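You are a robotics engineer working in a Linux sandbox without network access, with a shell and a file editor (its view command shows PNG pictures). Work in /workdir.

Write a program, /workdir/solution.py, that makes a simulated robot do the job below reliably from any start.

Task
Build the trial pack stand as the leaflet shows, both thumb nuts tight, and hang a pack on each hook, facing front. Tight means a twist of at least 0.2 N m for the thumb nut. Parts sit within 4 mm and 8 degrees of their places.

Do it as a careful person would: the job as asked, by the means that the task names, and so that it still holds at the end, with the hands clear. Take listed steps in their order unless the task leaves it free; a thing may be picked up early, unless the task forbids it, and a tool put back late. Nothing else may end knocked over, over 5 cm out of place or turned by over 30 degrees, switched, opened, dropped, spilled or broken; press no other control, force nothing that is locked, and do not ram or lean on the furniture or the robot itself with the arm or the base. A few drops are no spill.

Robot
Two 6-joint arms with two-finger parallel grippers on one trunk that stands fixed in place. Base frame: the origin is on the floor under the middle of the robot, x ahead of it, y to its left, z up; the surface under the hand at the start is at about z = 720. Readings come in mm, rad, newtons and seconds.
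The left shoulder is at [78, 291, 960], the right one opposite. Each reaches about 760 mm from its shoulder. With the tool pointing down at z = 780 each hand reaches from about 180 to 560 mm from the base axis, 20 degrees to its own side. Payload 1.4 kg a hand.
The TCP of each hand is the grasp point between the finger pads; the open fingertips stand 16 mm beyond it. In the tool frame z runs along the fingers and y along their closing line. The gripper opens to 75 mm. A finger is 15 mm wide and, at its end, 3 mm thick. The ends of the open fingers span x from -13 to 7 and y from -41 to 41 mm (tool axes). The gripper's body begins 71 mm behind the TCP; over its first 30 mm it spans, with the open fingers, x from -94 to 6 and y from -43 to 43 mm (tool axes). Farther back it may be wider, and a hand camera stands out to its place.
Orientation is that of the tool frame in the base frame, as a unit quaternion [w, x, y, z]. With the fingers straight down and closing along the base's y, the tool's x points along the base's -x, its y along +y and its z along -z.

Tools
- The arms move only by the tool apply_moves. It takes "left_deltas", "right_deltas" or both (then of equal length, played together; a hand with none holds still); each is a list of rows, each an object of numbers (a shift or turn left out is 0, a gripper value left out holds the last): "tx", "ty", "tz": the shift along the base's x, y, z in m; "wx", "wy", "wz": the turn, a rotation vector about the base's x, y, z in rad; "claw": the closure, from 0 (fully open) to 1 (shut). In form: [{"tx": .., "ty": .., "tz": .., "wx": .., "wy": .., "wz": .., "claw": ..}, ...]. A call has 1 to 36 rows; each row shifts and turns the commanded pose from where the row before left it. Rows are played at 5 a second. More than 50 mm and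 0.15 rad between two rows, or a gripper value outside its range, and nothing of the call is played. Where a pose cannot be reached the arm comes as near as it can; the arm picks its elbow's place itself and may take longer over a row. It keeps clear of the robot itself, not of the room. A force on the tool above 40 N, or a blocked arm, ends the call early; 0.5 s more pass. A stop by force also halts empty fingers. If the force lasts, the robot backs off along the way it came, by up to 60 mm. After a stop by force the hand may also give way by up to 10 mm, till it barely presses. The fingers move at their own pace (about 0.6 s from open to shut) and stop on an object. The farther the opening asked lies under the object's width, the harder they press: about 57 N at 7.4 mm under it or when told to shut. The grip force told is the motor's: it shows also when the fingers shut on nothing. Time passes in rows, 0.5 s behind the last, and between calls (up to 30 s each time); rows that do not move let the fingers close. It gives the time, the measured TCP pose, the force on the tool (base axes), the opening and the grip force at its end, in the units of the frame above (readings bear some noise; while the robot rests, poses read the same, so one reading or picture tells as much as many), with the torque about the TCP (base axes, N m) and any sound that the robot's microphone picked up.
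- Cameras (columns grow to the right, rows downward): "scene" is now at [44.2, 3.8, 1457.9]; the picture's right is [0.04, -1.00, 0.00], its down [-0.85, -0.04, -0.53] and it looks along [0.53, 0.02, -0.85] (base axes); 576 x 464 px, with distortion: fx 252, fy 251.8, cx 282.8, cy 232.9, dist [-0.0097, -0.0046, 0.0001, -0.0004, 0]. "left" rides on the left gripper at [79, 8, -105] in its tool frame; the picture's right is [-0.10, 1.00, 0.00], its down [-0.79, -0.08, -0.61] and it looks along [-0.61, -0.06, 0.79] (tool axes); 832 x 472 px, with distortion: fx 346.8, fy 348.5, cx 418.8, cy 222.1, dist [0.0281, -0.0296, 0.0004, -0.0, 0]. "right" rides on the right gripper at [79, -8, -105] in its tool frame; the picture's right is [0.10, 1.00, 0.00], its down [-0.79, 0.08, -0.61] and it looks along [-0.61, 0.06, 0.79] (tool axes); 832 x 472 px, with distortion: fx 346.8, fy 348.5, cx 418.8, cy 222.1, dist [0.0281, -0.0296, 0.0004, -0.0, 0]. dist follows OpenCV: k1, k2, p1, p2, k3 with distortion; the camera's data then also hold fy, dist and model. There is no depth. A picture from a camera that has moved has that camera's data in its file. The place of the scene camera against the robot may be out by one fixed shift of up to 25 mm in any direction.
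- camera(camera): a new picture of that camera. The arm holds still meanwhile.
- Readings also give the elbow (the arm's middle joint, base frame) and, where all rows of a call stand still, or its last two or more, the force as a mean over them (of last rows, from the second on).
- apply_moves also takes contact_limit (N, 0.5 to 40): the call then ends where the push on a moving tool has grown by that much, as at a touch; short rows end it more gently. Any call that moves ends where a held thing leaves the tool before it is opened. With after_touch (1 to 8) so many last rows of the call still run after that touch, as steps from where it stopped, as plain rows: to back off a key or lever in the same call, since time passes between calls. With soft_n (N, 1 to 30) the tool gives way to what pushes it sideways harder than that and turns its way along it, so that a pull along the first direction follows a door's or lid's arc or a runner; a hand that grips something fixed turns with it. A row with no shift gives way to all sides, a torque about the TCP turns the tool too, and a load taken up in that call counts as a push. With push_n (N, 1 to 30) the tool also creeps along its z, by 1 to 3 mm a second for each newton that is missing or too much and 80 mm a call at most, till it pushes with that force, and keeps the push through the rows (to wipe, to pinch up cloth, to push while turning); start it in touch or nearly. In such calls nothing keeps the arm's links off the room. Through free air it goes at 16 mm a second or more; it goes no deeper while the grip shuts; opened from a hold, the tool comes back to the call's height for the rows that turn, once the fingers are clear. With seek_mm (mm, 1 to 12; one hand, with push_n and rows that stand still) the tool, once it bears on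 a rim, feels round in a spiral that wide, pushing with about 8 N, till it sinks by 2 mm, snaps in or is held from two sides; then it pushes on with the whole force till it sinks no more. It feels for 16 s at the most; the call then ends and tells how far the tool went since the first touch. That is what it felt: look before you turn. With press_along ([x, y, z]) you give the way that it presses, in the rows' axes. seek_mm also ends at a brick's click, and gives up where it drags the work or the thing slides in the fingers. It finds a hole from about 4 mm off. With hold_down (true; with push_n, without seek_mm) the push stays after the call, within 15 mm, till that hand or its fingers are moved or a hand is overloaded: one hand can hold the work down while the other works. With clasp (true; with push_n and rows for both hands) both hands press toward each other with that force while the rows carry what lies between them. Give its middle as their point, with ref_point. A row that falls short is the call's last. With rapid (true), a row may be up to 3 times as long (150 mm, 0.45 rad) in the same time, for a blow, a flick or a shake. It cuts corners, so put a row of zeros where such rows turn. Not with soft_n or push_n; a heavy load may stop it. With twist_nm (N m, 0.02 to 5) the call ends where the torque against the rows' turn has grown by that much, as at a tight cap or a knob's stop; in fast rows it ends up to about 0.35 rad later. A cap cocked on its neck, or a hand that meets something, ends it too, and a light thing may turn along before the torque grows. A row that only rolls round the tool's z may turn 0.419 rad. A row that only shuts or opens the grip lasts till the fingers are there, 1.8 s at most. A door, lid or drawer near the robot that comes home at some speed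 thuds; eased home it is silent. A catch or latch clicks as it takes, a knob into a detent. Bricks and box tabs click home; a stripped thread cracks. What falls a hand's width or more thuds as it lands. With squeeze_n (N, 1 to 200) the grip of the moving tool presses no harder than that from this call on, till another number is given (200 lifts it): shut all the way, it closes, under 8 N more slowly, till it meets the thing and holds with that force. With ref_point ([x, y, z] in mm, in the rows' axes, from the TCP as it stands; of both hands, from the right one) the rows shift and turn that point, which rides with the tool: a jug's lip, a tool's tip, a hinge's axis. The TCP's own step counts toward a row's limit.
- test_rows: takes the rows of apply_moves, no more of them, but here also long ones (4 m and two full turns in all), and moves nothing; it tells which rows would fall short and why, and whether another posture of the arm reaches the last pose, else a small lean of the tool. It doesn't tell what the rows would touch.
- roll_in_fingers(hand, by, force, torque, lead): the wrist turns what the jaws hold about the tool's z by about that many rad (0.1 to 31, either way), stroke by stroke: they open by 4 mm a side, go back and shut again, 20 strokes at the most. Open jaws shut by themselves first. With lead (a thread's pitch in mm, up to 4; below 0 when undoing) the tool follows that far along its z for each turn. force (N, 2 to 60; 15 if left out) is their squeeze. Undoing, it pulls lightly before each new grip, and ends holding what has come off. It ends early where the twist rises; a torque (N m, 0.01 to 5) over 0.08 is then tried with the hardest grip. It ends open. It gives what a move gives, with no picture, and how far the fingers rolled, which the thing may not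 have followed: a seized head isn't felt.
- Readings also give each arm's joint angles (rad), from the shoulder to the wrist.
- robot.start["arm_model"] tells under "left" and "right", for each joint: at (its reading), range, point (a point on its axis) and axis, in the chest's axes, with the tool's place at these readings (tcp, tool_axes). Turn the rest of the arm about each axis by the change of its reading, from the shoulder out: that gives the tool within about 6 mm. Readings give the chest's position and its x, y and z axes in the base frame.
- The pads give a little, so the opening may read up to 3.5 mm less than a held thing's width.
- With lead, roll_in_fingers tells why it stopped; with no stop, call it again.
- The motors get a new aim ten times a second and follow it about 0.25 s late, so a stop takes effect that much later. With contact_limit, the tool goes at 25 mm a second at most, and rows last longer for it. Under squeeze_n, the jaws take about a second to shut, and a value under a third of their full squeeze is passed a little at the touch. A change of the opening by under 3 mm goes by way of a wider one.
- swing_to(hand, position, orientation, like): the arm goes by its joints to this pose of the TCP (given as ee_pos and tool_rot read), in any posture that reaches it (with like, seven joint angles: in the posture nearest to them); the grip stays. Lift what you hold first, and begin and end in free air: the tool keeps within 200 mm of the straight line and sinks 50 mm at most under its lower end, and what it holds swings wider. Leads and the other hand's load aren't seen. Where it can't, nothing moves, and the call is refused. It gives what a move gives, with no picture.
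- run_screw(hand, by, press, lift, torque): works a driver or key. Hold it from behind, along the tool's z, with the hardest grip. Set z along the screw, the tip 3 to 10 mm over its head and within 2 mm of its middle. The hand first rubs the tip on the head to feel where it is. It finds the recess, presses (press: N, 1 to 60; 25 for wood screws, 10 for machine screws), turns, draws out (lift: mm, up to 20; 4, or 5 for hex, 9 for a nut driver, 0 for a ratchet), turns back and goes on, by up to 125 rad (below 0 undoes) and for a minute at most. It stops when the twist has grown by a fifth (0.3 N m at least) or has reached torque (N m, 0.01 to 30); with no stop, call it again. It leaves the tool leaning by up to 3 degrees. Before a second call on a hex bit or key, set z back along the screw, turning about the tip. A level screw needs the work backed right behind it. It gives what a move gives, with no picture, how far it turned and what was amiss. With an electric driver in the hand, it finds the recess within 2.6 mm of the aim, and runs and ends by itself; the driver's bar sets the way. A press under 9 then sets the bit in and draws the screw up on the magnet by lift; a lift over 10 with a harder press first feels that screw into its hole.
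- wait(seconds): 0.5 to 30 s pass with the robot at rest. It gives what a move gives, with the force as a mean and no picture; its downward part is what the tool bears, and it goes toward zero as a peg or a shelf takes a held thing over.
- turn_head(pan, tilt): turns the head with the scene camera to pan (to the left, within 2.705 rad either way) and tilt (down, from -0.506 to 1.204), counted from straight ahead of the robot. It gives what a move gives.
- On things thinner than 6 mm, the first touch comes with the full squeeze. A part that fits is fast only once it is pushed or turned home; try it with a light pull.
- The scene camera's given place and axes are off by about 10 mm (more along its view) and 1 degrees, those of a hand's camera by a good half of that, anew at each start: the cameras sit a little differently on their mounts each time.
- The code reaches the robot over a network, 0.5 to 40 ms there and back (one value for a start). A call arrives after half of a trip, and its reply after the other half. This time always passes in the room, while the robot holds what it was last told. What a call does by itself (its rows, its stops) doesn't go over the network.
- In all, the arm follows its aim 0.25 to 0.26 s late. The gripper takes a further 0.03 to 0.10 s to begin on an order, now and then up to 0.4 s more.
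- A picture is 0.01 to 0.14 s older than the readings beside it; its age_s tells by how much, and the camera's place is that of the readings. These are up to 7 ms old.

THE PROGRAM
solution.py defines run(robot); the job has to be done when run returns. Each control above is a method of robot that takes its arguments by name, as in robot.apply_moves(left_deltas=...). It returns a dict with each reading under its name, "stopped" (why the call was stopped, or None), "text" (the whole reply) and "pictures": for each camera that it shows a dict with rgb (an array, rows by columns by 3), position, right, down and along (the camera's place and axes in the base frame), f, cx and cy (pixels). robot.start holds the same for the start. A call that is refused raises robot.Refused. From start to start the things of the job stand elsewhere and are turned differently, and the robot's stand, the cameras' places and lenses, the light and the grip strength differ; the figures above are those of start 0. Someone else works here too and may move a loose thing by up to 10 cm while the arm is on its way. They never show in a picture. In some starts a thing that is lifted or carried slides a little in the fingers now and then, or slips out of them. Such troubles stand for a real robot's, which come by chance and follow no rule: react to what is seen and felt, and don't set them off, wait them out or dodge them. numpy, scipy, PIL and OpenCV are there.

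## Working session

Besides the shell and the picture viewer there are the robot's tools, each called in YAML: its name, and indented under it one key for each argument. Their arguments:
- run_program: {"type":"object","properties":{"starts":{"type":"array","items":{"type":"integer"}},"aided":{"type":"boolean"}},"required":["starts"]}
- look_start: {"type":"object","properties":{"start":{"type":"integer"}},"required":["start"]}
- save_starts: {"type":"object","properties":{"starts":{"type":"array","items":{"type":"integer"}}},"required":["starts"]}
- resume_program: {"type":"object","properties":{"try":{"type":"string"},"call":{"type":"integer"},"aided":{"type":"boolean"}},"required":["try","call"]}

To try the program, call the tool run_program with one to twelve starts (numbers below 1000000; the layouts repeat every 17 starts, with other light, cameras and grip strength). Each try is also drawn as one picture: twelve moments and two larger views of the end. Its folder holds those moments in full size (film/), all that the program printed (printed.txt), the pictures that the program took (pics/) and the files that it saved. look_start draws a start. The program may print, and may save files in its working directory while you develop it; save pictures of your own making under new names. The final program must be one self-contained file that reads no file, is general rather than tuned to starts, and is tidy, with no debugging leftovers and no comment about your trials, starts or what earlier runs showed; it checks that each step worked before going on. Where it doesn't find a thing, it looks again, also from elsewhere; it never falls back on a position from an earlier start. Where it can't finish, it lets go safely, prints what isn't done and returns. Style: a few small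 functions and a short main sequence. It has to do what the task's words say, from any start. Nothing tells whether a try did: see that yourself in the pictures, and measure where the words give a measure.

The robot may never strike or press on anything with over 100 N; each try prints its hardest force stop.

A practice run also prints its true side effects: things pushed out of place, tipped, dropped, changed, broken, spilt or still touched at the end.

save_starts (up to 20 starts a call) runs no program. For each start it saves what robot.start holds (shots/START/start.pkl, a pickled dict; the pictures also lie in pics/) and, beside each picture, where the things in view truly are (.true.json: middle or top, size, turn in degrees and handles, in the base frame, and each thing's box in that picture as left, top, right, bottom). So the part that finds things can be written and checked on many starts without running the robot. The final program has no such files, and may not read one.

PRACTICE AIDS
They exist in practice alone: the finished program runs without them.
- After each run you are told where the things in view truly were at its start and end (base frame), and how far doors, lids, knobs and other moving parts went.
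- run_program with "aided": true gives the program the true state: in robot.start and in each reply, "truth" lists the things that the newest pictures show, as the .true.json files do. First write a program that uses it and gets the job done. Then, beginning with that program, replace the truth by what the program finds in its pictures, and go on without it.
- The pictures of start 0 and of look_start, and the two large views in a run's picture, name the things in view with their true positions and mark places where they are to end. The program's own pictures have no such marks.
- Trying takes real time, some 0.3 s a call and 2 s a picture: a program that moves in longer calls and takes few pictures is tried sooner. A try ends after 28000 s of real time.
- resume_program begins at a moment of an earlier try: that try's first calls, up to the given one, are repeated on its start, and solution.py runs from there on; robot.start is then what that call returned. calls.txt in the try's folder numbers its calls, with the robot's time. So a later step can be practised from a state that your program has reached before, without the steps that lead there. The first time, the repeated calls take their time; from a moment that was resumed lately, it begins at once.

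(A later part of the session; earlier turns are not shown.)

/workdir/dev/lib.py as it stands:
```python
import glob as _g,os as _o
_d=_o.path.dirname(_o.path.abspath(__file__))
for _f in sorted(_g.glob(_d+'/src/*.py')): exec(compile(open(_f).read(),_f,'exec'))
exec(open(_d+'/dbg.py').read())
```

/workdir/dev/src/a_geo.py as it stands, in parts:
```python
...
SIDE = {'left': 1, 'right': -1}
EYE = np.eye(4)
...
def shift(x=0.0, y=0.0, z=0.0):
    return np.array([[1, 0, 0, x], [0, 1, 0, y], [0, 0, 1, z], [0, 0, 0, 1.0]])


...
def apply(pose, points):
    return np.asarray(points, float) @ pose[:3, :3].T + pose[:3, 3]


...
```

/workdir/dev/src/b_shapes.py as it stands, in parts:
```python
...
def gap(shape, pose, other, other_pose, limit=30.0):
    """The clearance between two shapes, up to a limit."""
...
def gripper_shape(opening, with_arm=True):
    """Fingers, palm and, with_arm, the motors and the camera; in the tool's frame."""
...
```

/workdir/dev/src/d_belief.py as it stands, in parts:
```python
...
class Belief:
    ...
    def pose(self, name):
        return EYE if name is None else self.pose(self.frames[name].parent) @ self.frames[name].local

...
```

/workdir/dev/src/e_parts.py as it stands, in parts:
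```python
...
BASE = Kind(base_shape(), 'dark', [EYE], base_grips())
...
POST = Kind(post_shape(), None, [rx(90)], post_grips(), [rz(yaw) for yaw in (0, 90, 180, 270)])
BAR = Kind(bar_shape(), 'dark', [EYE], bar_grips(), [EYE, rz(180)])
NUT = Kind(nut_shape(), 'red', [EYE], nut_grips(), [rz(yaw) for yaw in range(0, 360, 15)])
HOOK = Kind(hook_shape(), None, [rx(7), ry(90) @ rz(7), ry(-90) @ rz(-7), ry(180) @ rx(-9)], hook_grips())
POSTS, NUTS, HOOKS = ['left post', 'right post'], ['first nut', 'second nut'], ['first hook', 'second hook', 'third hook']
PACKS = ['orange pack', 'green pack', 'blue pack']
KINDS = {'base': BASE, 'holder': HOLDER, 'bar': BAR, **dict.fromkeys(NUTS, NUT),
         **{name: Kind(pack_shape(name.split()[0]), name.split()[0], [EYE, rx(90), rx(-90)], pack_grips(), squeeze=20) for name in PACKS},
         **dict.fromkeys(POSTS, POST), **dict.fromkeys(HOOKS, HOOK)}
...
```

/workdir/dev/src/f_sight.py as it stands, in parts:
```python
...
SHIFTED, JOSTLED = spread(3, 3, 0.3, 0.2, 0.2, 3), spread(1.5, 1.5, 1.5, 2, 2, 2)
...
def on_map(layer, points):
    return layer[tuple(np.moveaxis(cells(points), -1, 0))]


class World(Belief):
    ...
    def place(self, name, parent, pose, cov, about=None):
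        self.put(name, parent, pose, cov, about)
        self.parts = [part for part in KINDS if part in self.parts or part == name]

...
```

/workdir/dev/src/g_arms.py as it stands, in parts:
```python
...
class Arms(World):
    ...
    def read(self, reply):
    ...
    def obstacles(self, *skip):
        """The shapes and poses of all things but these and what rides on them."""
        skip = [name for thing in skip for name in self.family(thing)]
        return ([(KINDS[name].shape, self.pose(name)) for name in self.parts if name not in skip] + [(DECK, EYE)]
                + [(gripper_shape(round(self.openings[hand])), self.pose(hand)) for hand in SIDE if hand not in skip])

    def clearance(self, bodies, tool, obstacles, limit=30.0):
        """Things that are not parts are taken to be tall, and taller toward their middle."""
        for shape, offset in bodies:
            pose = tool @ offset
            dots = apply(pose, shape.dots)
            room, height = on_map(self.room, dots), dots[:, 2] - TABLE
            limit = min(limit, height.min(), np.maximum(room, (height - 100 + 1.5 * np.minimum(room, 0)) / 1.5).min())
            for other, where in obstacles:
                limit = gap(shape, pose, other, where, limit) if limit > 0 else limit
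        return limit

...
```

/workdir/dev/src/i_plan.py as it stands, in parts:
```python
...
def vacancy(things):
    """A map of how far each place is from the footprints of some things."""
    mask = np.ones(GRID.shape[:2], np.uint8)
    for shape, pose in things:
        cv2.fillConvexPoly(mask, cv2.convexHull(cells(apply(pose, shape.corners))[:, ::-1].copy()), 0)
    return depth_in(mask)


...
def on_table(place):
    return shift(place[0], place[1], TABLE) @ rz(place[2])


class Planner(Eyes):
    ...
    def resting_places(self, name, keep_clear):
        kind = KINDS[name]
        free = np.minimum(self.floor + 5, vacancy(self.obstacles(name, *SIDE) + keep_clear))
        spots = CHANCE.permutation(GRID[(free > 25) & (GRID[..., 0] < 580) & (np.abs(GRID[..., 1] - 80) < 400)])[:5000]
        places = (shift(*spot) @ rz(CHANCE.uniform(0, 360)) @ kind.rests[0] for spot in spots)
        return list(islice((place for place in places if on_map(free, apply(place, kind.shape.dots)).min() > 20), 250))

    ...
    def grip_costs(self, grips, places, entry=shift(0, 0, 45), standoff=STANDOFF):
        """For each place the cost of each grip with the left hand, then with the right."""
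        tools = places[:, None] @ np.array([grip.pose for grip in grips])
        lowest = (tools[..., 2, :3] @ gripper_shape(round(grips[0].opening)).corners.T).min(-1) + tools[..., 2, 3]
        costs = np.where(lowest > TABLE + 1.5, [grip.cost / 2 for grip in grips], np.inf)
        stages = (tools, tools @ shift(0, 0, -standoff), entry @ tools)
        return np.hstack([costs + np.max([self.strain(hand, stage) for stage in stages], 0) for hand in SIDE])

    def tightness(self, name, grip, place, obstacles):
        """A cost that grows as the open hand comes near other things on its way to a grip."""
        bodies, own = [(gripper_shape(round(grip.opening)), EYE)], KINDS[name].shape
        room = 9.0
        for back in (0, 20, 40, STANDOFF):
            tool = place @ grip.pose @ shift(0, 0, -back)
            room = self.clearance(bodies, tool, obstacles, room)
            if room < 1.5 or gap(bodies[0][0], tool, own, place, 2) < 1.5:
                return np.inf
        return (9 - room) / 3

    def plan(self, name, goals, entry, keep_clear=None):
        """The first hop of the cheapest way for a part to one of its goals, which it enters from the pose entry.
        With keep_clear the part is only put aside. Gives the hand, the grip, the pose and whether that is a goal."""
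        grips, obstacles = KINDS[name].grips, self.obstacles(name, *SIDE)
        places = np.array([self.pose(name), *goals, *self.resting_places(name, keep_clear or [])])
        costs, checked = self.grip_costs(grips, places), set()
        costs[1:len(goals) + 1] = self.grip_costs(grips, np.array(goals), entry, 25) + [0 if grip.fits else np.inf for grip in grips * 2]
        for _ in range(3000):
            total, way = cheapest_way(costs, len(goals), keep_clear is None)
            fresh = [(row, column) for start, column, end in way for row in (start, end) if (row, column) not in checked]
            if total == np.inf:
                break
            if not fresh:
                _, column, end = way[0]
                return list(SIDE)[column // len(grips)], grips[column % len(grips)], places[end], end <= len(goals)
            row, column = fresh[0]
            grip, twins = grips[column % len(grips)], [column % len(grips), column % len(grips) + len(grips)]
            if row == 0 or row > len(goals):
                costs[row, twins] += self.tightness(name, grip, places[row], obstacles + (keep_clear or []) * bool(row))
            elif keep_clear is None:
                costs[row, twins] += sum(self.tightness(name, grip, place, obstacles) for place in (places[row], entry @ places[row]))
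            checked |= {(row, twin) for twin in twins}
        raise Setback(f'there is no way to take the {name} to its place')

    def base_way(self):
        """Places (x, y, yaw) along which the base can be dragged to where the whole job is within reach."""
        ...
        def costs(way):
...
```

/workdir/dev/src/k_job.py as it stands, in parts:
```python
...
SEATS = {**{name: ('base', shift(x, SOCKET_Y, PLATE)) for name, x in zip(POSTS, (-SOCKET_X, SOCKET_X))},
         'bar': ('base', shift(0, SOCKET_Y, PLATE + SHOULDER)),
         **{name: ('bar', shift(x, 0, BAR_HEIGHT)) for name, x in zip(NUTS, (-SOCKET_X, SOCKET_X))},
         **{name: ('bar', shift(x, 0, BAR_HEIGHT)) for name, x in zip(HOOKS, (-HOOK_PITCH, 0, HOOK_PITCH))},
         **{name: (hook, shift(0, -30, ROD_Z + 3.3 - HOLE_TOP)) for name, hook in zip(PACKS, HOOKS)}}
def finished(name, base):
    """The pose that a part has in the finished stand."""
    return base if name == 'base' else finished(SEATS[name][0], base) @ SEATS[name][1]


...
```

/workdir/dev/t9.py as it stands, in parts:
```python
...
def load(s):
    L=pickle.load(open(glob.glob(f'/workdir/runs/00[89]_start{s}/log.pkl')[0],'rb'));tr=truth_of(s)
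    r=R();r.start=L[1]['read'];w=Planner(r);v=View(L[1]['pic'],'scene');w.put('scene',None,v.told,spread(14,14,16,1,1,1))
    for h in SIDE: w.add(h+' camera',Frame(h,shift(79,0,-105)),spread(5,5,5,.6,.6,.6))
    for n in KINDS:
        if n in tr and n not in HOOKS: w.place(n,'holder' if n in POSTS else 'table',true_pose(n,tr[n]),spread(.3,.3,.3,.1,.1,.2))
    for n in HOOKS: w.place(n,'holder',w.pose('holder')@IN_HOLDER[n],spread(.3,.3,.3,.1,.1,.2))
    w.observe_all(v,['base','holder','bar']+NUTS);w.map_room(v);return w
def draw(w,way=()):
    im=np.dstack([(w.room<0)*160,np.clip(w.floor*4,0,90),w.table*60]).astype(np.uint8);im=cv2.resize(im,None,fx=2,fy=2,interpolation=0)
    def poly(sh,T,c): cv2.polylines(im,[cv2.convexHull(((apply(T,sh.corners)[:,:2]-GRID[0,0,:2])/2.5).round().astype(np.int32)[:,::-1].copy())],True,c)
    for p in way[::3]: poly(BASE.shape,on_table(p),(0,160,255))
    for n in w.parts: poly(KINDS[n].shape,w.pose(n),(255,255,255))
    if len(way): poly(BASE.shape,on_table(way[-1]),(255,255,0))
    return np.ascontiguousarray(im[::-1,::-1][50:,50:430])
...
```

```bash
cd /workdir/dev; cat >> lib.py <<'E'
def offline(f):
    import pickle
    n,d,fr,gr=pickle.load(open(f,'rb'));job=object.__new__(Job);job.__dict__.update(d);job.frames={};job.grips={}
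    for k,(t,dd) in fr.items(): o=object.__new__(globals()[t]);o.__dict__.update(dd);job.frames[k]=o
    for h,dd in gr.items(): o=object.__new__(Grip);o.__dict__.update(dd);job.grips[h]=o
    return job
E
python - <<'E'
from lib import *
j=offline('../runs/010_start2/ck_0025.pkl');way=j.base_way();B=on_table(way[-1]);n='second nut';G=NUT.grips
c=j.grip_costs(G,np.array([j.pose(n)]));print('start',np.isfinite(c).sum())
c2=j.grip_costs(G,np.array([finished(n,B)]),EYE,25);print('goal',np.isfinite(c2).sum())
ob=j.obstacles(n,*SIDE);print([round(j.tightness(n,g,j.pose(n),ob),1) for g in G[:8]])
g=G[3];print(g.pitch,gap(gripper_shape(47),j.pose(n)@g.pose,NUT.shape,j.pose(n)),j.clearance([(gripper_shape(47),EYE)],j.pose(n)@g.pose,ob),NUT.rests[0][:3,3])
swept=[(BASE.shape,on_table(p)) for p in way[::4]];P=j.resting_places(n,swept);print(len(P),np.isfinite(j.grip_costs(G,np.array(P))).sum())
print([round(j.tightness(n,g,p,ob+swept),1) for p in P[:10]])
E
```

```text
start 207
goal 120
[inf, np.float64(1.9), np.float64(1.9), np.float64(1.9), np.float64(2.0), np.float64(2.1), np.float64(2.1), inf]
0 10.000000000000004 3.168096404387029 [0. 0. 0.]
250 28627
[np.float64(2.0), inf, inf, inf, np.float64(2.0), inf, np.float64(2.0), np.float64(2.0), np.float64(2.0), np.float64(2.0)]
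```

```bash
cd /workdir/dev; python - <<'E'
s=open('src/i_plan.py').read()
s=s.replace("costs, checked = self.grip_costs(grips, places), set()","costs = self.grip_costs(grips, places)\n        checked = np.zeros(costs.shape, bool)")
s=s.replace("if (row, column) not in checked]","if not checked[row, column]]")
s=s.replace("            checked |= {(row, twin) for twin in twins}\n","            checked[row, twins] = True\n            costs += 0.02 * ~checked\n")
s=s.replace("for _ in range(3000):\n            total","for _ in range(1500):\n            total")
s=s.replace("room = self.clearance(bodies, tool, obstacles, room)","room = self.clearance(bodies, tool, obstacles, room, table=False)")
open('src/i_plan.py','w').write(s)
s=open('src/g_arms.py').read()
s=s.replace("def clearance(self, bodies, tool, obstacles, limit=30.0):","def clearance(self, bodies, tool, obstacles, limit=30.0, table=True):")
s=s.replace("limit = min(limit, height.min(), np.maximum","limit = min(limit, height.min() if table else limit,\n                        np.maximum")
open('src/g_arms.py','w').write(s)
E
cat > t10.py <<'E'
# whole-job planner test on true layouts
from t9 import *
ims=[]
for s in map(int,sys.argv[2:]):
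    w=load(s);t0=time.time();way=w.base_way();B=on_table(way[-1]);out=f'{s}: '
    swept = [(BASE.shape, on_table(place)) for place in way[::2]] + [(BASE.shape, B)];stand = [(KINDS[name].shape, finished(name, B)) for name in POSTS]
    sh=lambda n:n.split()[0][:3]+n.split()[-1][0]
    for n in ['bar']+NUTS+PACKS:
        if n in w.parts and on_map(vacancy(swept), apply(w.pose(n), KINDS[n].shape.dots)).min() < 16:
            try: h,g,P,_=w.plan(n,[finished(n,B)@t for t in KINDS[n].twins],EYE,swept[::2]+swept[-1:]+stand);w.place(n,'table',P,SHIFTED);out+=f'({sh(n)} {h[0]}{g.pitch}) '
            except Setback: out+=f'({sh(n)} FAIL) '
    ims.append(draw(w,way));w.place('base','table',B,SHIFTED)
    for n in POSTS+['bar']+NUTS+HOOKS+PACKS:
        if n not in w.parts: continue
        S=finished(n,B);E=shift(0,-45,8) if n in PACKS else shift(0,0,{POST:42,BAR:40,NUT:18,HOOK:32}[KINDS[n]]);out+=sh(n)+':'
        for k in range(4):
            try: h,g,P,last=w.plan(n,[S@t for t in KINDS[n].twins],S@E@inv(S))
            except Setback: out+='FAIL';break
            out+=f'{h[0]}{g.pitch}'
            if last: break
            w.place(n,'table',P,SHIFTED)
        w.place(n,SEATS[n][0],S,SHIFTED);out+=' '
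    print(out,round(time.time()-t0),flush=True)
pickle.dump(ims,open(f'/tmp/t9_{sys.argv[1]}.pkl','wb'))
E
(python t10.py a $(seq 0 8) > /tmp/o1 2>&1 &  python t10.py b $(seq 9 16) > /tmp/o2 2>&1; wait); cat /tmp/o1 /tmp/o2
```

```text
0: (barb l0) (firn l0) (blup l30) lefp:r40 rigp:r20 barb:l0 firn:l0 secn:r0 firh:r40 sech:r20 thih:r10 orap:l40 grep:l20l50 blup:l50  4
1: (barb l0) lefp:l30 rigp:r10 barb:l0 firn:l-30l0 secn:r-30r0 firh:l20 sech:l30 thih:l40 orap:l40 grep:l-10r50 blup:r50  5
2: (barb l0) (secn r0) (grep r40) (blup l30) lefp:r40 rigp:r30 barb:l0 firn:l0 secn:r0 firh:r30 sech:r20 thih:r10 orap:l40 grep:l50 blup:l50  3
3: (barb r0) lefp:r30 rigp:r10 barb:r20 firn:l0 secn:r0 firh:r0l10 sech:r10 thih:r0 orap:l30r50 grep:l30r50 blup:l30l50  4
4: (barb l0) (blup l30) lefp:l40 rigp:r10 barb:l0 firn:l0 secn:r0 firh:r40 sech:r30 thih:r10 orap:l40 grep:l50 blup:l50  3
5: (barb l20) (firn l0) (secn r0) lefp:r30 rigp:r10 barb:l20 firn:l0 secn:r0 firh:r30 sech:r10 thih:r0 orap:l40 grep:l40 blup:l30r50  5
6: (barb l0) lefp:r40 rigp:r20 barb:l0 firn:l0 secn:r0 firh:r30 sech:r20 thih:r0r10 orap:l30r50 grep:l50 blup:l50  3
7: (barb l0) (firn l-30) (secn r0) lefp:l30 rigp:r10 barb:l0 firn:l0 secn:r0 firh:r40 sech:r20 thih:r0l0 orap:l50 grep:FAIL blup:l40  5
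8: (barb l0) lefp:l30 rigp:r10 barb:l0 firn:l0 secn:l0r0 firh:l10 sech:l20 thih:r10 orap:l30l40 grep:l-10r30 blup:l40  3
9: (barb l0) lefp:l50 rigp:r10 barb:l0 firn:l0 secn:r0 firh:r40 sech:r30 thih:r10 orap:l-10l40 grep:l10l50 blup:l30r40  5
10: (barb l0) (firn l0) lefp:l40 rigp:r10 barb:l10 firn:l0 secn:l-30r0 firh:l20 sech:r20 thih:r10 orap:l40 grep:FAIL blup:l50  5
11: (barb l0) (firn l0) lefp:r40 rigp:r10 barb:l20 firn:l0 secn:r0 firh:r30 sech:r20 thih:r0 orap:l40 grep:l30 blup:l30r50  5
12: (barb l0) (secn r0) lefp:r50 rigp:r10 barb:l0 firn:l0 secn:r0 firh:r40 sech:r30 thih:r10 orap:l30r50 grep:l20l50 blup:l30r40  4
13: (barb l0) lefp:r40 rigp:r30 barb:l20 firn:l0 secn:r0 firh:r30 sech:r20 thih:r10 orap:l50 grep:l10l40 blup:l30l50  4
14: (barb l0) lefp:r30 rigp:r10 barb:r20 firn:l0 secn:r0 firh:r30 sech:r10 thih:r0 orap:l30r40 grep:l50 blup:l20l50  4
15: (barb l20) (secn r0) lefp:r40 rigp:r30 barb:l20 firn:l0 secn:r0 firh:r30 sech:r20 thih:r0 orap:l50 grep:l50 blup:l40  3
16: (barb l0) lefp:r50 rigp:r10 barb:l0 firn:l0 secn:r0 firh:r40 sech:r20 thih:r0r10 orap:l10r50 grep:l20r50 blup:l50  4
```

```bash
cd /workdir; ls; ls dev dev/src runs; wc -l dev/src/*.py dev/tail.py; cat dev/mk.sh; cat dev/script.py
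```

```text
__pycache__
dev
pics
runs
shots
solution.py
start0
dev:
dbg.py
g1.pkl
g1.py
g2.py
g3.pkl
g3.py
g4.py
g5.py
g6.py
g7.py
geo.py
head0.py
k0.py
lay.py
lib.py
mk.sh
mont.py
script.py
shapes0.py
src
t1.py
t10.py
t2.py
t3.py
t4.py
t5.py
t6.py
t7.py
t8.py
t9.py
tail.py
v0.py
x1.py

dev/src:
a_geo.py
b_shapes.py
c_vision.py
d_belief.py
e_parts.py
f_sight.py
g_arms.py
h_look.py
i_plan.py
j_hands.py
k_job.py

runs:
002_start1
003_start1
004_start1
004_start8
005_start13
006_start1
007_start1
008_start0
008_start1
008_start2
008_start3
008_start4
008_start5
008_start6
008_start7
008_start8
009_start10
009_start11
009_start12
009_start13
009_start14
009_start15
009_start16
009_start9
010_start2
011_start2
  100 dev/src/a_geo.py
  231 dev/src/b_shapes.py
  182 dev/src/c_vision.py
  168 dev/src/d_belief.py
   70 dev/src/e_parts.py
  177 dev/src/f_sight.py
  174 dev/src/g_arms.py
  178 dev/src/h_look.py
  171 dev/src/i_plan.py
  105 dev/src/j_hands.py
   37 dev/src/k_job.py
   58 dev/tail.py
 1651 total
#!/bin/sh
cd /workdir/dev; cat src/*.py tail.py > /workdir/solution.py; python -m py_compile /workdir/solution.py
restore(job,'/workdir/runs/010_start2/ck_0025.pkl')
job.set_base();checkpoint(job,'base')
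job.park(*SIDE)
```

```bash
cd /workdir/dev; cat src/a_geo.py src/b_shapes.py src/c_vision.py
```

```text
"""Builds the trial pack stand and hangs the three packs on it.

Every part has a wire model. The models are matched to the edges in the pictures, and one Kalman
filter keeps the places of the parts together with the errors of the arms and the cameras.
Lengths are in mm; poses are 4 x 4 matrices. A part's x runs to the right as seen from its front,
its y to its rear and its z up.
"""
from contextlib import suppress
from copy import deepcopy
from functools import lru_cache
from itertools import islice, product

import cv2
import numpy as np
from numpy.linalg import inv, norm, solve
from scipy.spatial import ConvexHull

DEG = np.pi / 180
TABLE = 720.0
SIDE = {'left': 1, 'right': -1}
EYE = np.eye(4)
DOWN = np.diag([-1.0, 1, -1, 1])
CHANCE = np.random.default_rng(0)


class Setback(Exception):
    """A step did not work out; it may be tried again."""


class Blocked(Setback):
    """There is no way for an arm; it has not moved."""


# ---------------------------------------------------------------- poses

def shift(x=0.0, y=0.0, z=0.0):
    return np.array([[1, 0, 0, x], [0, 1, 0, y], [0, 0, 1, z], [0, 0, 0, 1.0]])


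def turn(axis, degrees):
    i, j = (axis + 1) % 3, (axis + 2) % 3
    pose = np.eye(4)
    pose[i, i] = pose[j, j] = np.cos(degrees * DEG)
    pose[j, i] = np.sin(degrees * DEG)
    pose[i, j] = -pose[j, i]
    return pose


def rx(degrees):
    return turn(0, degrees)


def ry(degrees):
    return turn(1, degrees)


def rz(degrees):
    return turn(2, degrees)


def apply(pose, points):
    return np.asarray(points, float) @ pose[:3, :3].T + pose[:3, 3]


def twist(step):
    """The pose for a shift and a rotation vector."""
    pose = shift(*step[:3])
    pose[:3, :3] = cv2.Rodrigues(np.array(step[3:], float))[0]
    return pose


def untwist(pose):
    return np.r_[pose[:3, 3], cv2.Rodrigues(pose[:3, :3].copy())[0].ravel()]


def between(start, end):
    """The shift and the turn from one pose to another, in the base's axes."""
    return np.r_[end[:3, 3] - start[:3, 3], untwist(end @ inv(start))[3:]]


def stepped(pose, step):
    return shift(*(pose[:3, 3] + step[:3])) @ twist(np.r_[0, 0, 0, step[3:]]) @ shift(*-pose[:3, 3]) @ pose


def adjoint(pose):
    rot, out = pose[:3, :3], np.zeros((6, 6))
    out[:3, :3] = out[3:, 3:] = rot
    out[:3, 3:] = np.cross(pose[:3, 3], rot.T).T
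    return out


def spread(x, y, z, about_x, about_y, about_z):
    """A covariance from deviations in mm and degrees."""
    return np.diag([x, y, z, about_x * DEG, about_y * DEG, about_z * DEG]) ** 2


def unit(vectors):
    return vectors / (norm(vectors, axis=-1, keepdims=True) + 1e-12)


# ---------------------------------------------------------------- models

def box(x0, x1, y0, y1):
    return np.array([[x0, y0], [x1, y0], [x1, y1], [x0, y1]], float)


def square(half, x=0, y=0):
    return box(x - half, x + half, y - half, y + half)


def disc(radius, x=0, y=0, corners=20):
    angles = np.arange(corners) * 2 * np.pi / corners
    return np.c_[x + radius * np.cos(angles), y + radius * np.sin(angles)]


def level(outline, z, frame=EYE):
    return apply(frame, np.c_[outline, np.full(len(outline), z)])


class Shape:
    """Convex solids, the edges that a camera sees on them and spots of known colour."""

    def __init__(self, spacing):
        self.spacing, self.solids, self.hulls, self.rims, self.lines, self.marks = spacing, [], [], [], [], []

    def edge(self, start, end, face, other_face, seen=True, smooth=False):
        length = norm(end - start)
        count = max(1, int(length / self.spacing + 0.6))
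        self.rims += list(np.linspace(start, end, 2 + int(length / max(7, self.spacing))))
        for t in (np.arange(count) + 0.5) / count if seen else ():
            self.lines.append(np.r_[start + t * (end - start), (end - start) / length, face, other_face, smooth])

    def outline(self, outline, z, frame=EYE):
        points = level(outline, z + 0.01, frame)
        for start, end in zip(points, np.roll(points, -1, 0)):
            self.edge(start, end, frame[:3, 2], frame[:3, 2])

    def prism(self, outline, z0, z1, frame=EYE, top=None, seen='bottom top sides'):
        low, high = level(outline, z0, frame), level(outline if top is None else top, z1, frame)
        self.solids.append(np.unique(ConvexHull(np.r_[low, high]).equations.round(5), axis=0))
        self.hulls.append(np.linspace(low, high, 5).reshape(-1, 3))
        faces, up = unit(np.cross(np.roll(low, -1, 0) - low, high - low)), frame[:3, 2]
        for i in range(len(low)):
            self.edge(low[i - 1], low[i], faces[i - 1], -up, 'bottom' in seen)
            self.edge(high[i - 1], high[i], faces[i - 1], up, 'top' in seen)
            self.edge(low[i], high[i], faces[i - 1], faces[i], 'sides' in seen, faces[i - 1] @ faces[i] > 0.8)

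    def paint(self, colour, xs, ys, z, frame=EYE):
        for point in level(list(product(xs, ys)), z + 0.01, frame):
            self.marks.append(np.r_[point, frame[:3, 2], COLOURS.index(colour)])

    def finish(self):
        lines, marks = np.reshape(self.lines, (-1, 13)), np.reshape(self.marks, (-1, 7))
        self.points, self.along, self.faces = lines[:, :3], lines[:, 3:6], lines[:, 6:12].reshape(-1, 2, 3)
        self.smooth = lines[:, 12] > 0
        self.spots, self.spot_faces, self.colours = marks[:, :3], marks[:, 3:6], marks[:, 6].astype(int)
        self.planes = np.vstack(self.solids)
        self.firsts = np.cumsum([0] + [len(solid) for solid in self.solids[:-1]])
        rims = np.array(self.rims)
        self.dots = rims[np.unique((rims / 2.5).round(), axis=0, return_index=True)[1]]
        self.corners = rims[ConvexHull(rims).vertices]
        self.low, self.high = rims.min(0), rims.max(0)
        self.middle = (self.low + self.high) / 2
        self.radius = norm(rims - self.middle, axis=1).max()
        return self

    def distance(self, points, limit):
        """How near the nearest point comes, up to a limit."""
        points = points[((points > self.low - limit) & (points < self.high + limit)).all(1)]
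        if not len(points):
            return limit
        heights = self.planes[:, :3] @ points.T + self.planes[:, 3:]
        return min(limit, np.maximum.reduceat(heights, self.firsts).min())

    def hides(self, eye, points, grown=-0.2):
        height = self.planes[:, :3] @ eye + self.planes[:, 3] - grown
        rate = (points - eye) @ self.planes[:, :3].T + 1e-9
        enter = np.maximum.reduceat(np.where(rate < 0, -height / rate, 0), self.firsts, 1)
        leave = np.minimum.reduceat(np.where(rate > 0, -height / rate, 1), self.firsts, 1)
        return (np.maximum(enter, 0) < np.minimum(leave, 1)).any(1)

    def facing(self, eye, most=1000):
        """The edge points and the spots that an eye at this place sees."""
        cosines = (unit(eye - self.points)[:, None] * self.faces).sum(2)
        edges = np.flatnonzero(np.where(self.smooth, cosines.prod(1) < 0, cosines.max(1) > 0.03))
        edges = edges[::1 + len(edges) // most]
        spots = np.flatnonzero((unit(eye - self.spots) * self.spot_faces).sum(1) > 0.15)
        return edges[~self.hides(eye, self.points[edges])], spots[~self.hides(eye, self.spots[spots])]


def gap(shape, pose, other, other_pose, limit=30.0):
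    """The clearance between two shapes, up to a limit."""
    offset = inv(other_pose) @ pose
    if norm(apply(offset, shape.middle) - other.middle) > shape.radius + other.radius + limit:
        return limit
    limit = other.distance(apply(offset, shape.dots), limit)
    return shape.distance(apply(inv(offset), other.dots), limit) if limit > 0 else limit


COLOURS = ['red', 'orange', 'green', 'blue', 'dark', 'pale']
SOCKET_X, SOCKET_Y, PLATE, SOCKET_TOP = 122.0, 30.0, 5.0, 35.0
SHOULDER, STUD_TOP, BAR_HEIGHT, NUT_HEIGHT = 130.0, 158.0, 20.0, 16.0
HOOK_PITCH, ROD_Z, ROD_TIP, HOLE_TOP = 73.0, -14.0, np.array([0, -62.3, -8.5]), 88.0


def base_shape():
    shape = Shape(6)
    shape.prism(box(-140, 140, -60, 60), 0, PLATE)
    shape.outline(box(-100, 100, -55.1, -28.8), PLATE + 0.3)
    shape.paint('red', np.linspace(-90, 90, 10), [-48, -36], PLATE)
    shape.paint('dark', np.linspace(-125, 125, 9), [-10, 48], PLATE)
    shape.spacing = 3
    for x in (-SOCKET_X, SOCKET_X):
        shape.prism(square(10.6, x, SOCKET_Y), PLATE, SOCKET_TOP)
        shape.outline(square(7.4, x, SOCKET_Y), SOCKET_TOP)
    return shape.finish()


def holder_shape():
    shape = Shape(6)
    shape.prism(box(-75, 75, -85, 85), 0, 10)
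    shape.prism(box(-72, 72, -8, -2), 10, 45)
    for x in (-40, 40):
        shape.prism(square(14, x, 60), 10, 28)
    shape.paint('orange', [-66, -26, 26, 66], [-76, -45, 30, 76], 10)
    shape.paint('pale', [-88, 88], [-60, 0, 60], 0)
    shape.paint('pale', [-50, 0, 50], [-98, 110], 0)
    return shape.finish()


def post_shape():
    shape = Shape(3.5)
    shape.prism(square(7), 0, SHOULDER)
    shape.prism(disc(3, corners=12), SHOULDER, STUD_TOP, seen='top sides')
    return shape.finish()


def bar_shape():
    shape = Shape(4)
    shape.prism(box(-113.5, 113.5, -3, 3), 0, BAR_HEIGHT, seen='bottom top')
    for x in (-SOCKET_X, SOCKET_X):
        shape.prism(disc(9, x), 0, BAR_HEIGHT)
        shape.outline(disc(3.5, x, corners=10), BAR_HEIGHT)
        shape.outline(disc(3.5, x, corners=10), 0, rx(180))
    for hook, side in product((-HOOK_PITCH, 0, HOOK_PITCH), (-14.5, 14.5)):
        shape.prism(np.array([[-3, 0], [3, 0], [0, 3]]) + [hook + side, BAR_HEIGHT], -3, 3, rx(90), seen='sides')
    for frame, z in ((rx(90), 3), (rz(180) @ rx(90), 3)):
        shape.paint('dark', np.linspace(-105, 105, 8), [10], z, frame)
    shape.paint('dark', [-128, -100, -73, -37, 0, 37, 73, 100, 128], [0], BAR_HEIGHT)
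    shape.paint('pale', [-100, -50, 0, 50, 100], [-24, 24], 0)
    shape.paint('pale', [-148, 148], [0], 0)
    return shape.finish()


def nut_shape():
    shape = Shape(2)
    shape.prism(disc(13.5, corners=32), 0, NUT_HEIGHT)
    shape.paint('red', [-6, 6], [-6, 6], NUT_HEIGHT)
    for yaw in range(0, 360, 45):
        shape.paint('red', [0], [8], 13.5, rz(yaw) @ rx(90))
        shape.paint('pale', [23], [0], 0, rz(yaw))
    return shape.finish()


def hook_shape():
    """The origin lies on the top of the bar that the hook hangs on."""
    shape = Shape(2)
    shape.prism(box(-10, 10, -6.3, -3.3), -22, 3, seen='bottom sides')
    shape.prism(box(-10, 10, 3.3, 6.3), -12, 3, seen='sides')
    shape.prism(box(-10, 10, -6.3, 6.3), 0, 3, seen='top')
    shape.prism(disc(2.2, 0, ROD_Z, 12), 6.3, 52.5, rx(90), seen='sides')
    shape.prism(disc(2.2, corners=12), 0, 11.3, shift(0, -52.5, ROD_Z) @ rx(60.7), seen='top sides')
    return shape.finish()


def pack_shape(colour):
    shape = Shape(3.5)
    shape.prism(box(-24, 24, -10, 10), 0, 66)
    shape.prism(np.array([[-24, 66], [24, 66], [24, 91], [21, 94], [-21, 94], [-24, 91]]), -1, 1, rx(90))
    for side in (EYE, rz(180)):
        shape.outline(box(-21.2, 21.2, 15.8, 57), 10, side @ rx(90))
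        shape.paint(colour, [-12, 12], [62], 10, side @ rx(90))
        shape.outline(np.array([[-12, 74.4], [12, 74.4], [0, HOLE_TOP]]), 1, side @ rx(90))
        shape.paint(colour, [-17, 17], [72, 86], 1, side @ rx(90))
        shape.paint(colour, [0], [12, 33, 54], 24, side @ rz(90) @ rx(90))
        shape.paint(colour, [-14, 14], [6], 66, side)
        shape.paint('pale', [-14, 14], [32], 10, side @ rx(90))
    return shape.finish()


@lru_cache(None)
def gripper_shape(opening, with_arm=True):
    """Fingers, palm and, with_arm, the motors and the camera; in the tool's frame."""
    shape = Shape(22)
    for side in (-1, 1):
        slices = [(z, box(back, 7, *sorted([side * opening / 2, side * (opening / 2 + thick)])))
                  for z, back, thick in ((-57, -92, 26), (-33, -49, 16), (-12, -29, 7.5), (16, -5, 3))]
        for (z0, wide), (z1, narrow) in zip(slices, slices[1:]):
            shape.prism(wide, z0, z1, top=narrow, seen='')
    shape.prism(box(-94, 8, -opening / 2 - 26, opening / 2 + 26), -68, -57, seen='')
    shape.prism(box(-94, 8, -45, 45), -101, -57, seen='')
    if with_arm:
        shape.prism(disc(34, -44, corners=8), -135, -101, seen='')
        shape.prism(disc(74, -44, corners=8), -200, -135, seen='')
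        shape.prism(disc(50, -44, corners=8), -275, -200, seen='')
        shape.prism(box(-10, 98, -20, 20), -124, -86, seen='')
    return shape.finish()


@lru_cache(None)
def fingers_shape(opening):
    """The outlines of the fingers as the hand's camera sees them."""
    shape = Shape(2.5)
    shape.prism(square(1), -500, -499, seen='')
    front = np.array([1.0, 0, 0])
    outer = [[6, 2.57, 14], [6, 5.08, 0], [6, 7.7, -14], [6, 10.28, -20], [6, 16.55, -35], [6, 21.2, -46]]
    inner = [[-5.76, 0.09, 14], [-12.07, -0.03, 6], [-18.83, 0, -2], [-31.18, 0.9, -15], [-44.36, 1.8, -30]]
    for side, line in product((-1, 1), (outer, inner)):
        line = (np.array(line) + [0, opening / 2, 0]) * [1, side, 1]
        for start, end in zip(line, line[1:]):
            shape.edge(start, end, front, front)
    return shape.finish()


def deck_shape():
    """The plate that the arms stand on, with the distance that the robot keeps from it."""
    shape = Shape(15)
    shape.prism(box(0, 169, -520, 520), 700, 847, seen='')
    return shape.finish()


# ---------------------------------------------------------------- pictures

class View:
    """A picture with its lens. Points are given in the camera's frame."""

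    def __init__(self, picture, camera):
        self.camera = camera
        self.focal = np.array([picture['f'], picture.get('fy', picture['f'])])
        self.centre = np.array([picture['cx'], picture['cy']])
        self.lens = np.array(picture.get('dist', np.zeros(5)), float)
        left, _, right = np.linalg.svd(np.c_[picture['right'], picture['down'], picture['along']])
        self.told = shift(*picture['position'])
        self.told[:3, :3] = left @ right
        image = cv2.GaussianBlur(picture['rgb'].astype(np.float32), (0, 0), 0.7)
        self.size = np.array(image.shape[1::-1])
        pixels = image[::4, ::4].reshape(-1, 3)
        greys = pixels[pixels.min(1) > 0.7 * pixels.max(1)]
        bright = greys[np.argsort(greys.sum(1))[int(0.8 * len(greys)):int(0.97 * len(greys))]]
        self.image = image * (200 / np.median(bright, 0))

    def project(self, points):
        flat = points[..., :2] / np.maximum(points[..., 2:], 1)
        x, y = flat[..., 0], flat[..., 1]
        square_radius = np.minimum(x * x + y * y, 2.2)
        k1, k2, p1, p2 = self.lens[:4]
        scale = 1 + square_radius * (k1 + k2 * square_radius) + 2 * p1 * y + 2 * p2 * x
        bent = np.stack([x * scale + p2 * square_radius, y * scale + p1 * square_radius], -1)
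        return bent * self.focal + self.centre

    def inside(self, points):
        pixels = self.project(points)
        return (points[..., 2] > 20) & (pixels > 4).all(-1) & (pixels < self.size - 5).all(-1)

    def across(self, points, along):
        """The pixels of edge points and the directions across their edges."""
        pixels = self.project(points)
        return pixels, unit(self.project(points + 0.1 * along) - pixels)[..., ::-1] * [-1, 1]

    def lookup(self, layer, pixels):
        pixels = np.clip(pixels.round(), 0, self.size - 1).astype(int)
        return layer[pixels[..., 1], pixels[..., 0]]

    @lru_cache(2)
    def colours(self):
        """For each pixel and each of COLOURS whether it has that colour."""
        hue, strength, value = cv2.split(cv2.cvtColor(self.image, cv2.COLOR_RGB2HSV))
        vivid = (strength > 0.28) & (value > 30)
        return np.dstack([vivid & ((hue < 15) | (hue > 335)), vivid & (hue >= 15) & (hue < 50),
                          vivid & (hue > 85) & (hue < 175), vivid & (strength > 0.36) & (hue > 195) & (hue < 255),
                          (strength < 0.3) & (value < 110), (strength < 0.22) & (value > 75)])

    @lru_cache(4)
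    def edges(self, blur):
        """Edge strength with twice the edge's direction as a complex number, smeared over some pixels."""
        dx, dy = (cv2.Sobel(self.image, cv2.CV_32F, *order) / 4 for order in ((1, 0), (0, 1)))
        tensor = ((dx + 1j * dy) ** 2).mean(2)
        tensor /= np.abs(tensor) + 14 ** 2
        parts = [cv2.GaussianBlur(part, (0, 0), blur) for part in (tensor.real, tensor.imag)]
        return (parts[0] + 1j * parts[1]) * max(1, 0.8 * blur)

    def nearest_edges(self, pixels, normals, reach):
        """For each pixel the offset along its normal to the likeliest edge, and that edge's strength."""
        offsets = np.arange(-int(reach) - 2, int(reach) + 3)
        grid = (pixels[:, None, None] + offsets[:, None, None] * normals[:, None, None]
                + np.array([-2, -1, 0, 1, 2])[:, None] * (normals[:, ::-1] * [1, -1])[:, None, None])
        samples = cv2.remap(self.image, grid.reshape(len(pixels), -1, 2).astype(np.float32), None,
                            cv2.INTER_LINEAR, borderMode=cv2.BORDER_REPLICATE)
        profile = samples.reshape(grid.shape[:3] + (3,)).mean(2)
        slope = norm(profile[:, 2:] - profile[:, :-2], axis=2) / np.sqrt(3)
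        middle = slope[:, 1:-1]
        strength = (middle > slope[:, :-2]) * (middle >= slope[:, 2:]) * middle ** 2 / (middle ** 2 + 8 ** 2)
        best = (strength * np.exp(-(offsets[2:-2] / reach) ** 2)).argmax(1)
        rows = np.arange(len(best))
        before, peak, after = slope[rows, best], slope[rows, best + 1], slope[rows, best + 2]
        fine = np.clip(0.5 * (before - after) / np.minimum(before - 2 * peak + after, -1e-6), -0.5, 0.5)
        return offsets[2:-2][best] + fine, strength[rows, best]

    def visible(self, shape, pose, screens):
        """The edge points and spots of a shape that are in the picture and not behind any screen."""
        chosen = []
        for indices, points in zip(shape.facing(inv(pose)[:3, 3]), (shape.points, shape.spots)):
            points = apply(pose, points[indices])
            keep = self.inside(points)
            for other, back, grown in screens:
                keep[keep] = ~other.hides(back[:3, 3], apply(back, points[keep]), grown)
            chosen.append(indices[keep])
        return chosen


class Fit:
    """The pose of a shape in a camera's frame, drawn onto the picture's edges from a first guess."""

    def __init__(self, view, shape, expected, cov, chosen, pose, reaches):
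        self.view, self.shape, self.chosen, self.pose = view, shape, chosen, pose
        prior = inv(cov)
        for reach in reaches:
            self.improve(prior, untwist(inv(expected) @ self.pose), reach)
        offset = untwist(inv(expected) @ self.pose)
        self.surprise = offset @ prior @ offset
        self.merit = self.score - 0.004 * self.surprise

    def rates(self):
        """Pixels, normals and how far each edge point moves along its normal with the pose."""
        local = self.shape.points[self.chosen]
        points = apply(self.pose, local)
        pixels, normals = self.view.across(points, self.shape.along[self.chosen] @ self.pose[:3, :3].T)
        pull = normals * self.view.focal / points[:, 2:]
        pull = np.c_[pull, -(pull * points[:, :2]).sum(1) / points[:, 2]] @ self.pose[:3, :3]
        return pixels, normals, np.c_[pull, np.cross(local, pull)]

    def improve(self, prior, offset, reach):
        pixels, normals, rates = self.rates()
        wanted, strength = self.view.nearest_edges(pixels, normals, reach)
        alone = uncrowded(pixels, normals) if reach < 5 else np.ones(len(pixels))
        step = np.zeros(6)
        for width in np.maximum(0.6, 0.5 * reach * 0.75 ** np.arange(6)):
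            miss = rates @ step - wanted
            weights = alone * strength / (1 + (miss / width) ** 2) ** 2 / max(1.3, 2 * width) ** 2
            self.information, self.slope = rates.T @ (rates * weights[:, None]), rates.T @ (weights * miss)
            change = -solve(self.information + prior, self.slope + prior @ (offset + step))
            step += change
        self.slope += self.information @ change
        self.pose = self.pose @ twist(step)
        self.score = np.average(strength * np.exp(-0.4 * (rates @ step - wanted) ** 2), weights=alone)


def uncrowded(pixels, normals):
    """Low weights for edges so close to a parallel one that the picture blurs them into one."""
    apart = pixels[None] - pixels[:, None]
    across = np.abs((apart * normals[:, None]).sum(2))
    crowded = (across > 0.8) & (across < 3.5) & ((apart ** 2).sum(2) < 50) & (np.abs(normals @ normals.T) > 0.97)
    return np.where(crowded.any(1), 0.2, 1.0)


def best_fit(view, shape, expected, cov, screens):
    """The best of several fits begun within the uncertainty, or None if too little is in view."""
    chosen = view.visible(shape, expected, screens)[0]
    if len(chosen) < 14:
        return None
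    fit = Fit(view, shape, expected, cov, chosen[::1 + len(chosen) // 120], expected, [2])
    rates = fit.rates()[2]
    doubt = np.sqrt(((rates @ cov) * rates).sum(1).mean())
    reaches = [reach for reach in (24, 13, 7, 4, 2.5) if reach < 2.5 * doubt + 4.1]
    for start in [np.zeros(6), *CHANCE.multivariate_normal(np.zeros(6), 1.5 * cov, int(min(60, 3 * doubt)))]:
        other = Fit(view, shape, expected, cov, fit.chosen, expected @ twist(start), reaches[CHANCE.integers(2) * (doubt > 4):])
        fit = max(fit, other, key=lambda candidate: candidate.merit)
        if fit.merit > 0.8 and len(chosen) > 60:
            break
    chosen = view.visible(shape, fit.pose, screens)[0]
    return Fit(view, shape, expected, cov, chosen, fit.pose, [3, 2, 2]) if len(chosen) >= 14 else None


def search_tile(view, back, shape, places, rest, screens):
    """Scores a shape resting at these places at every yaw; gives the best pose for each place."""
    centre = places.mean(0)
    blur = float(np.clip(round(3.5 * view.focal[0] / norm(apply(back, centre))), 1.5, 6))
    offsets = ((places - centre) @ back[:3, :3].T)[:, None]
    yaws = np.arange(0, 360, 5 if shape.radius > 70 else 10 if shape.radius > 25 else 360)
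    scores = np.ones((len(yaws), len(places)))
    for yaw, score in zip(yaws, scores):
        pose = back @ shift(*centre) @ rz(yaw) @ rest
        edges, spots = shape.facing(inv(pose)[:3, 3], 90)
        if len(spots):
            pixels = view.project(apply(pose, shape.spots[spots]) + offsets)
            votes = view.lookup(view.colours(), pixels)[:, np.arange(len(spots)), shape.colours[spots]]
            score *= share(votes, view.lookup(screens, pixels))
            score *= score > 0.5
        if score.any():
            points = apply(pose, shape.points[edges])
            normals = view.across(points, shape.along[edges] @ pose[:3, :3].T)[1] @ [1, -1j]
            pixels = view.project(points + offsets[score > 0])
            votes = np.clip((view.lookup(view.edges(blur), pixels) * normals ** 2).real, -0.2, 0.7) / 0.7
            score[score > 0] *= share(votes, view.lookup(screens, pixels))
    return [(column.max(), shift(*place) @ rz(yaws[column.argmax()]) @ rest)
            for place, column in zip(places, scores.T) if column.max() > 0.2]


def share(votes, unseen):
    """The mean vote of each row; what cannot be seen counts as a weak vote."""
    return np.where(unseen, 0.35, votes).mean(1)
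```

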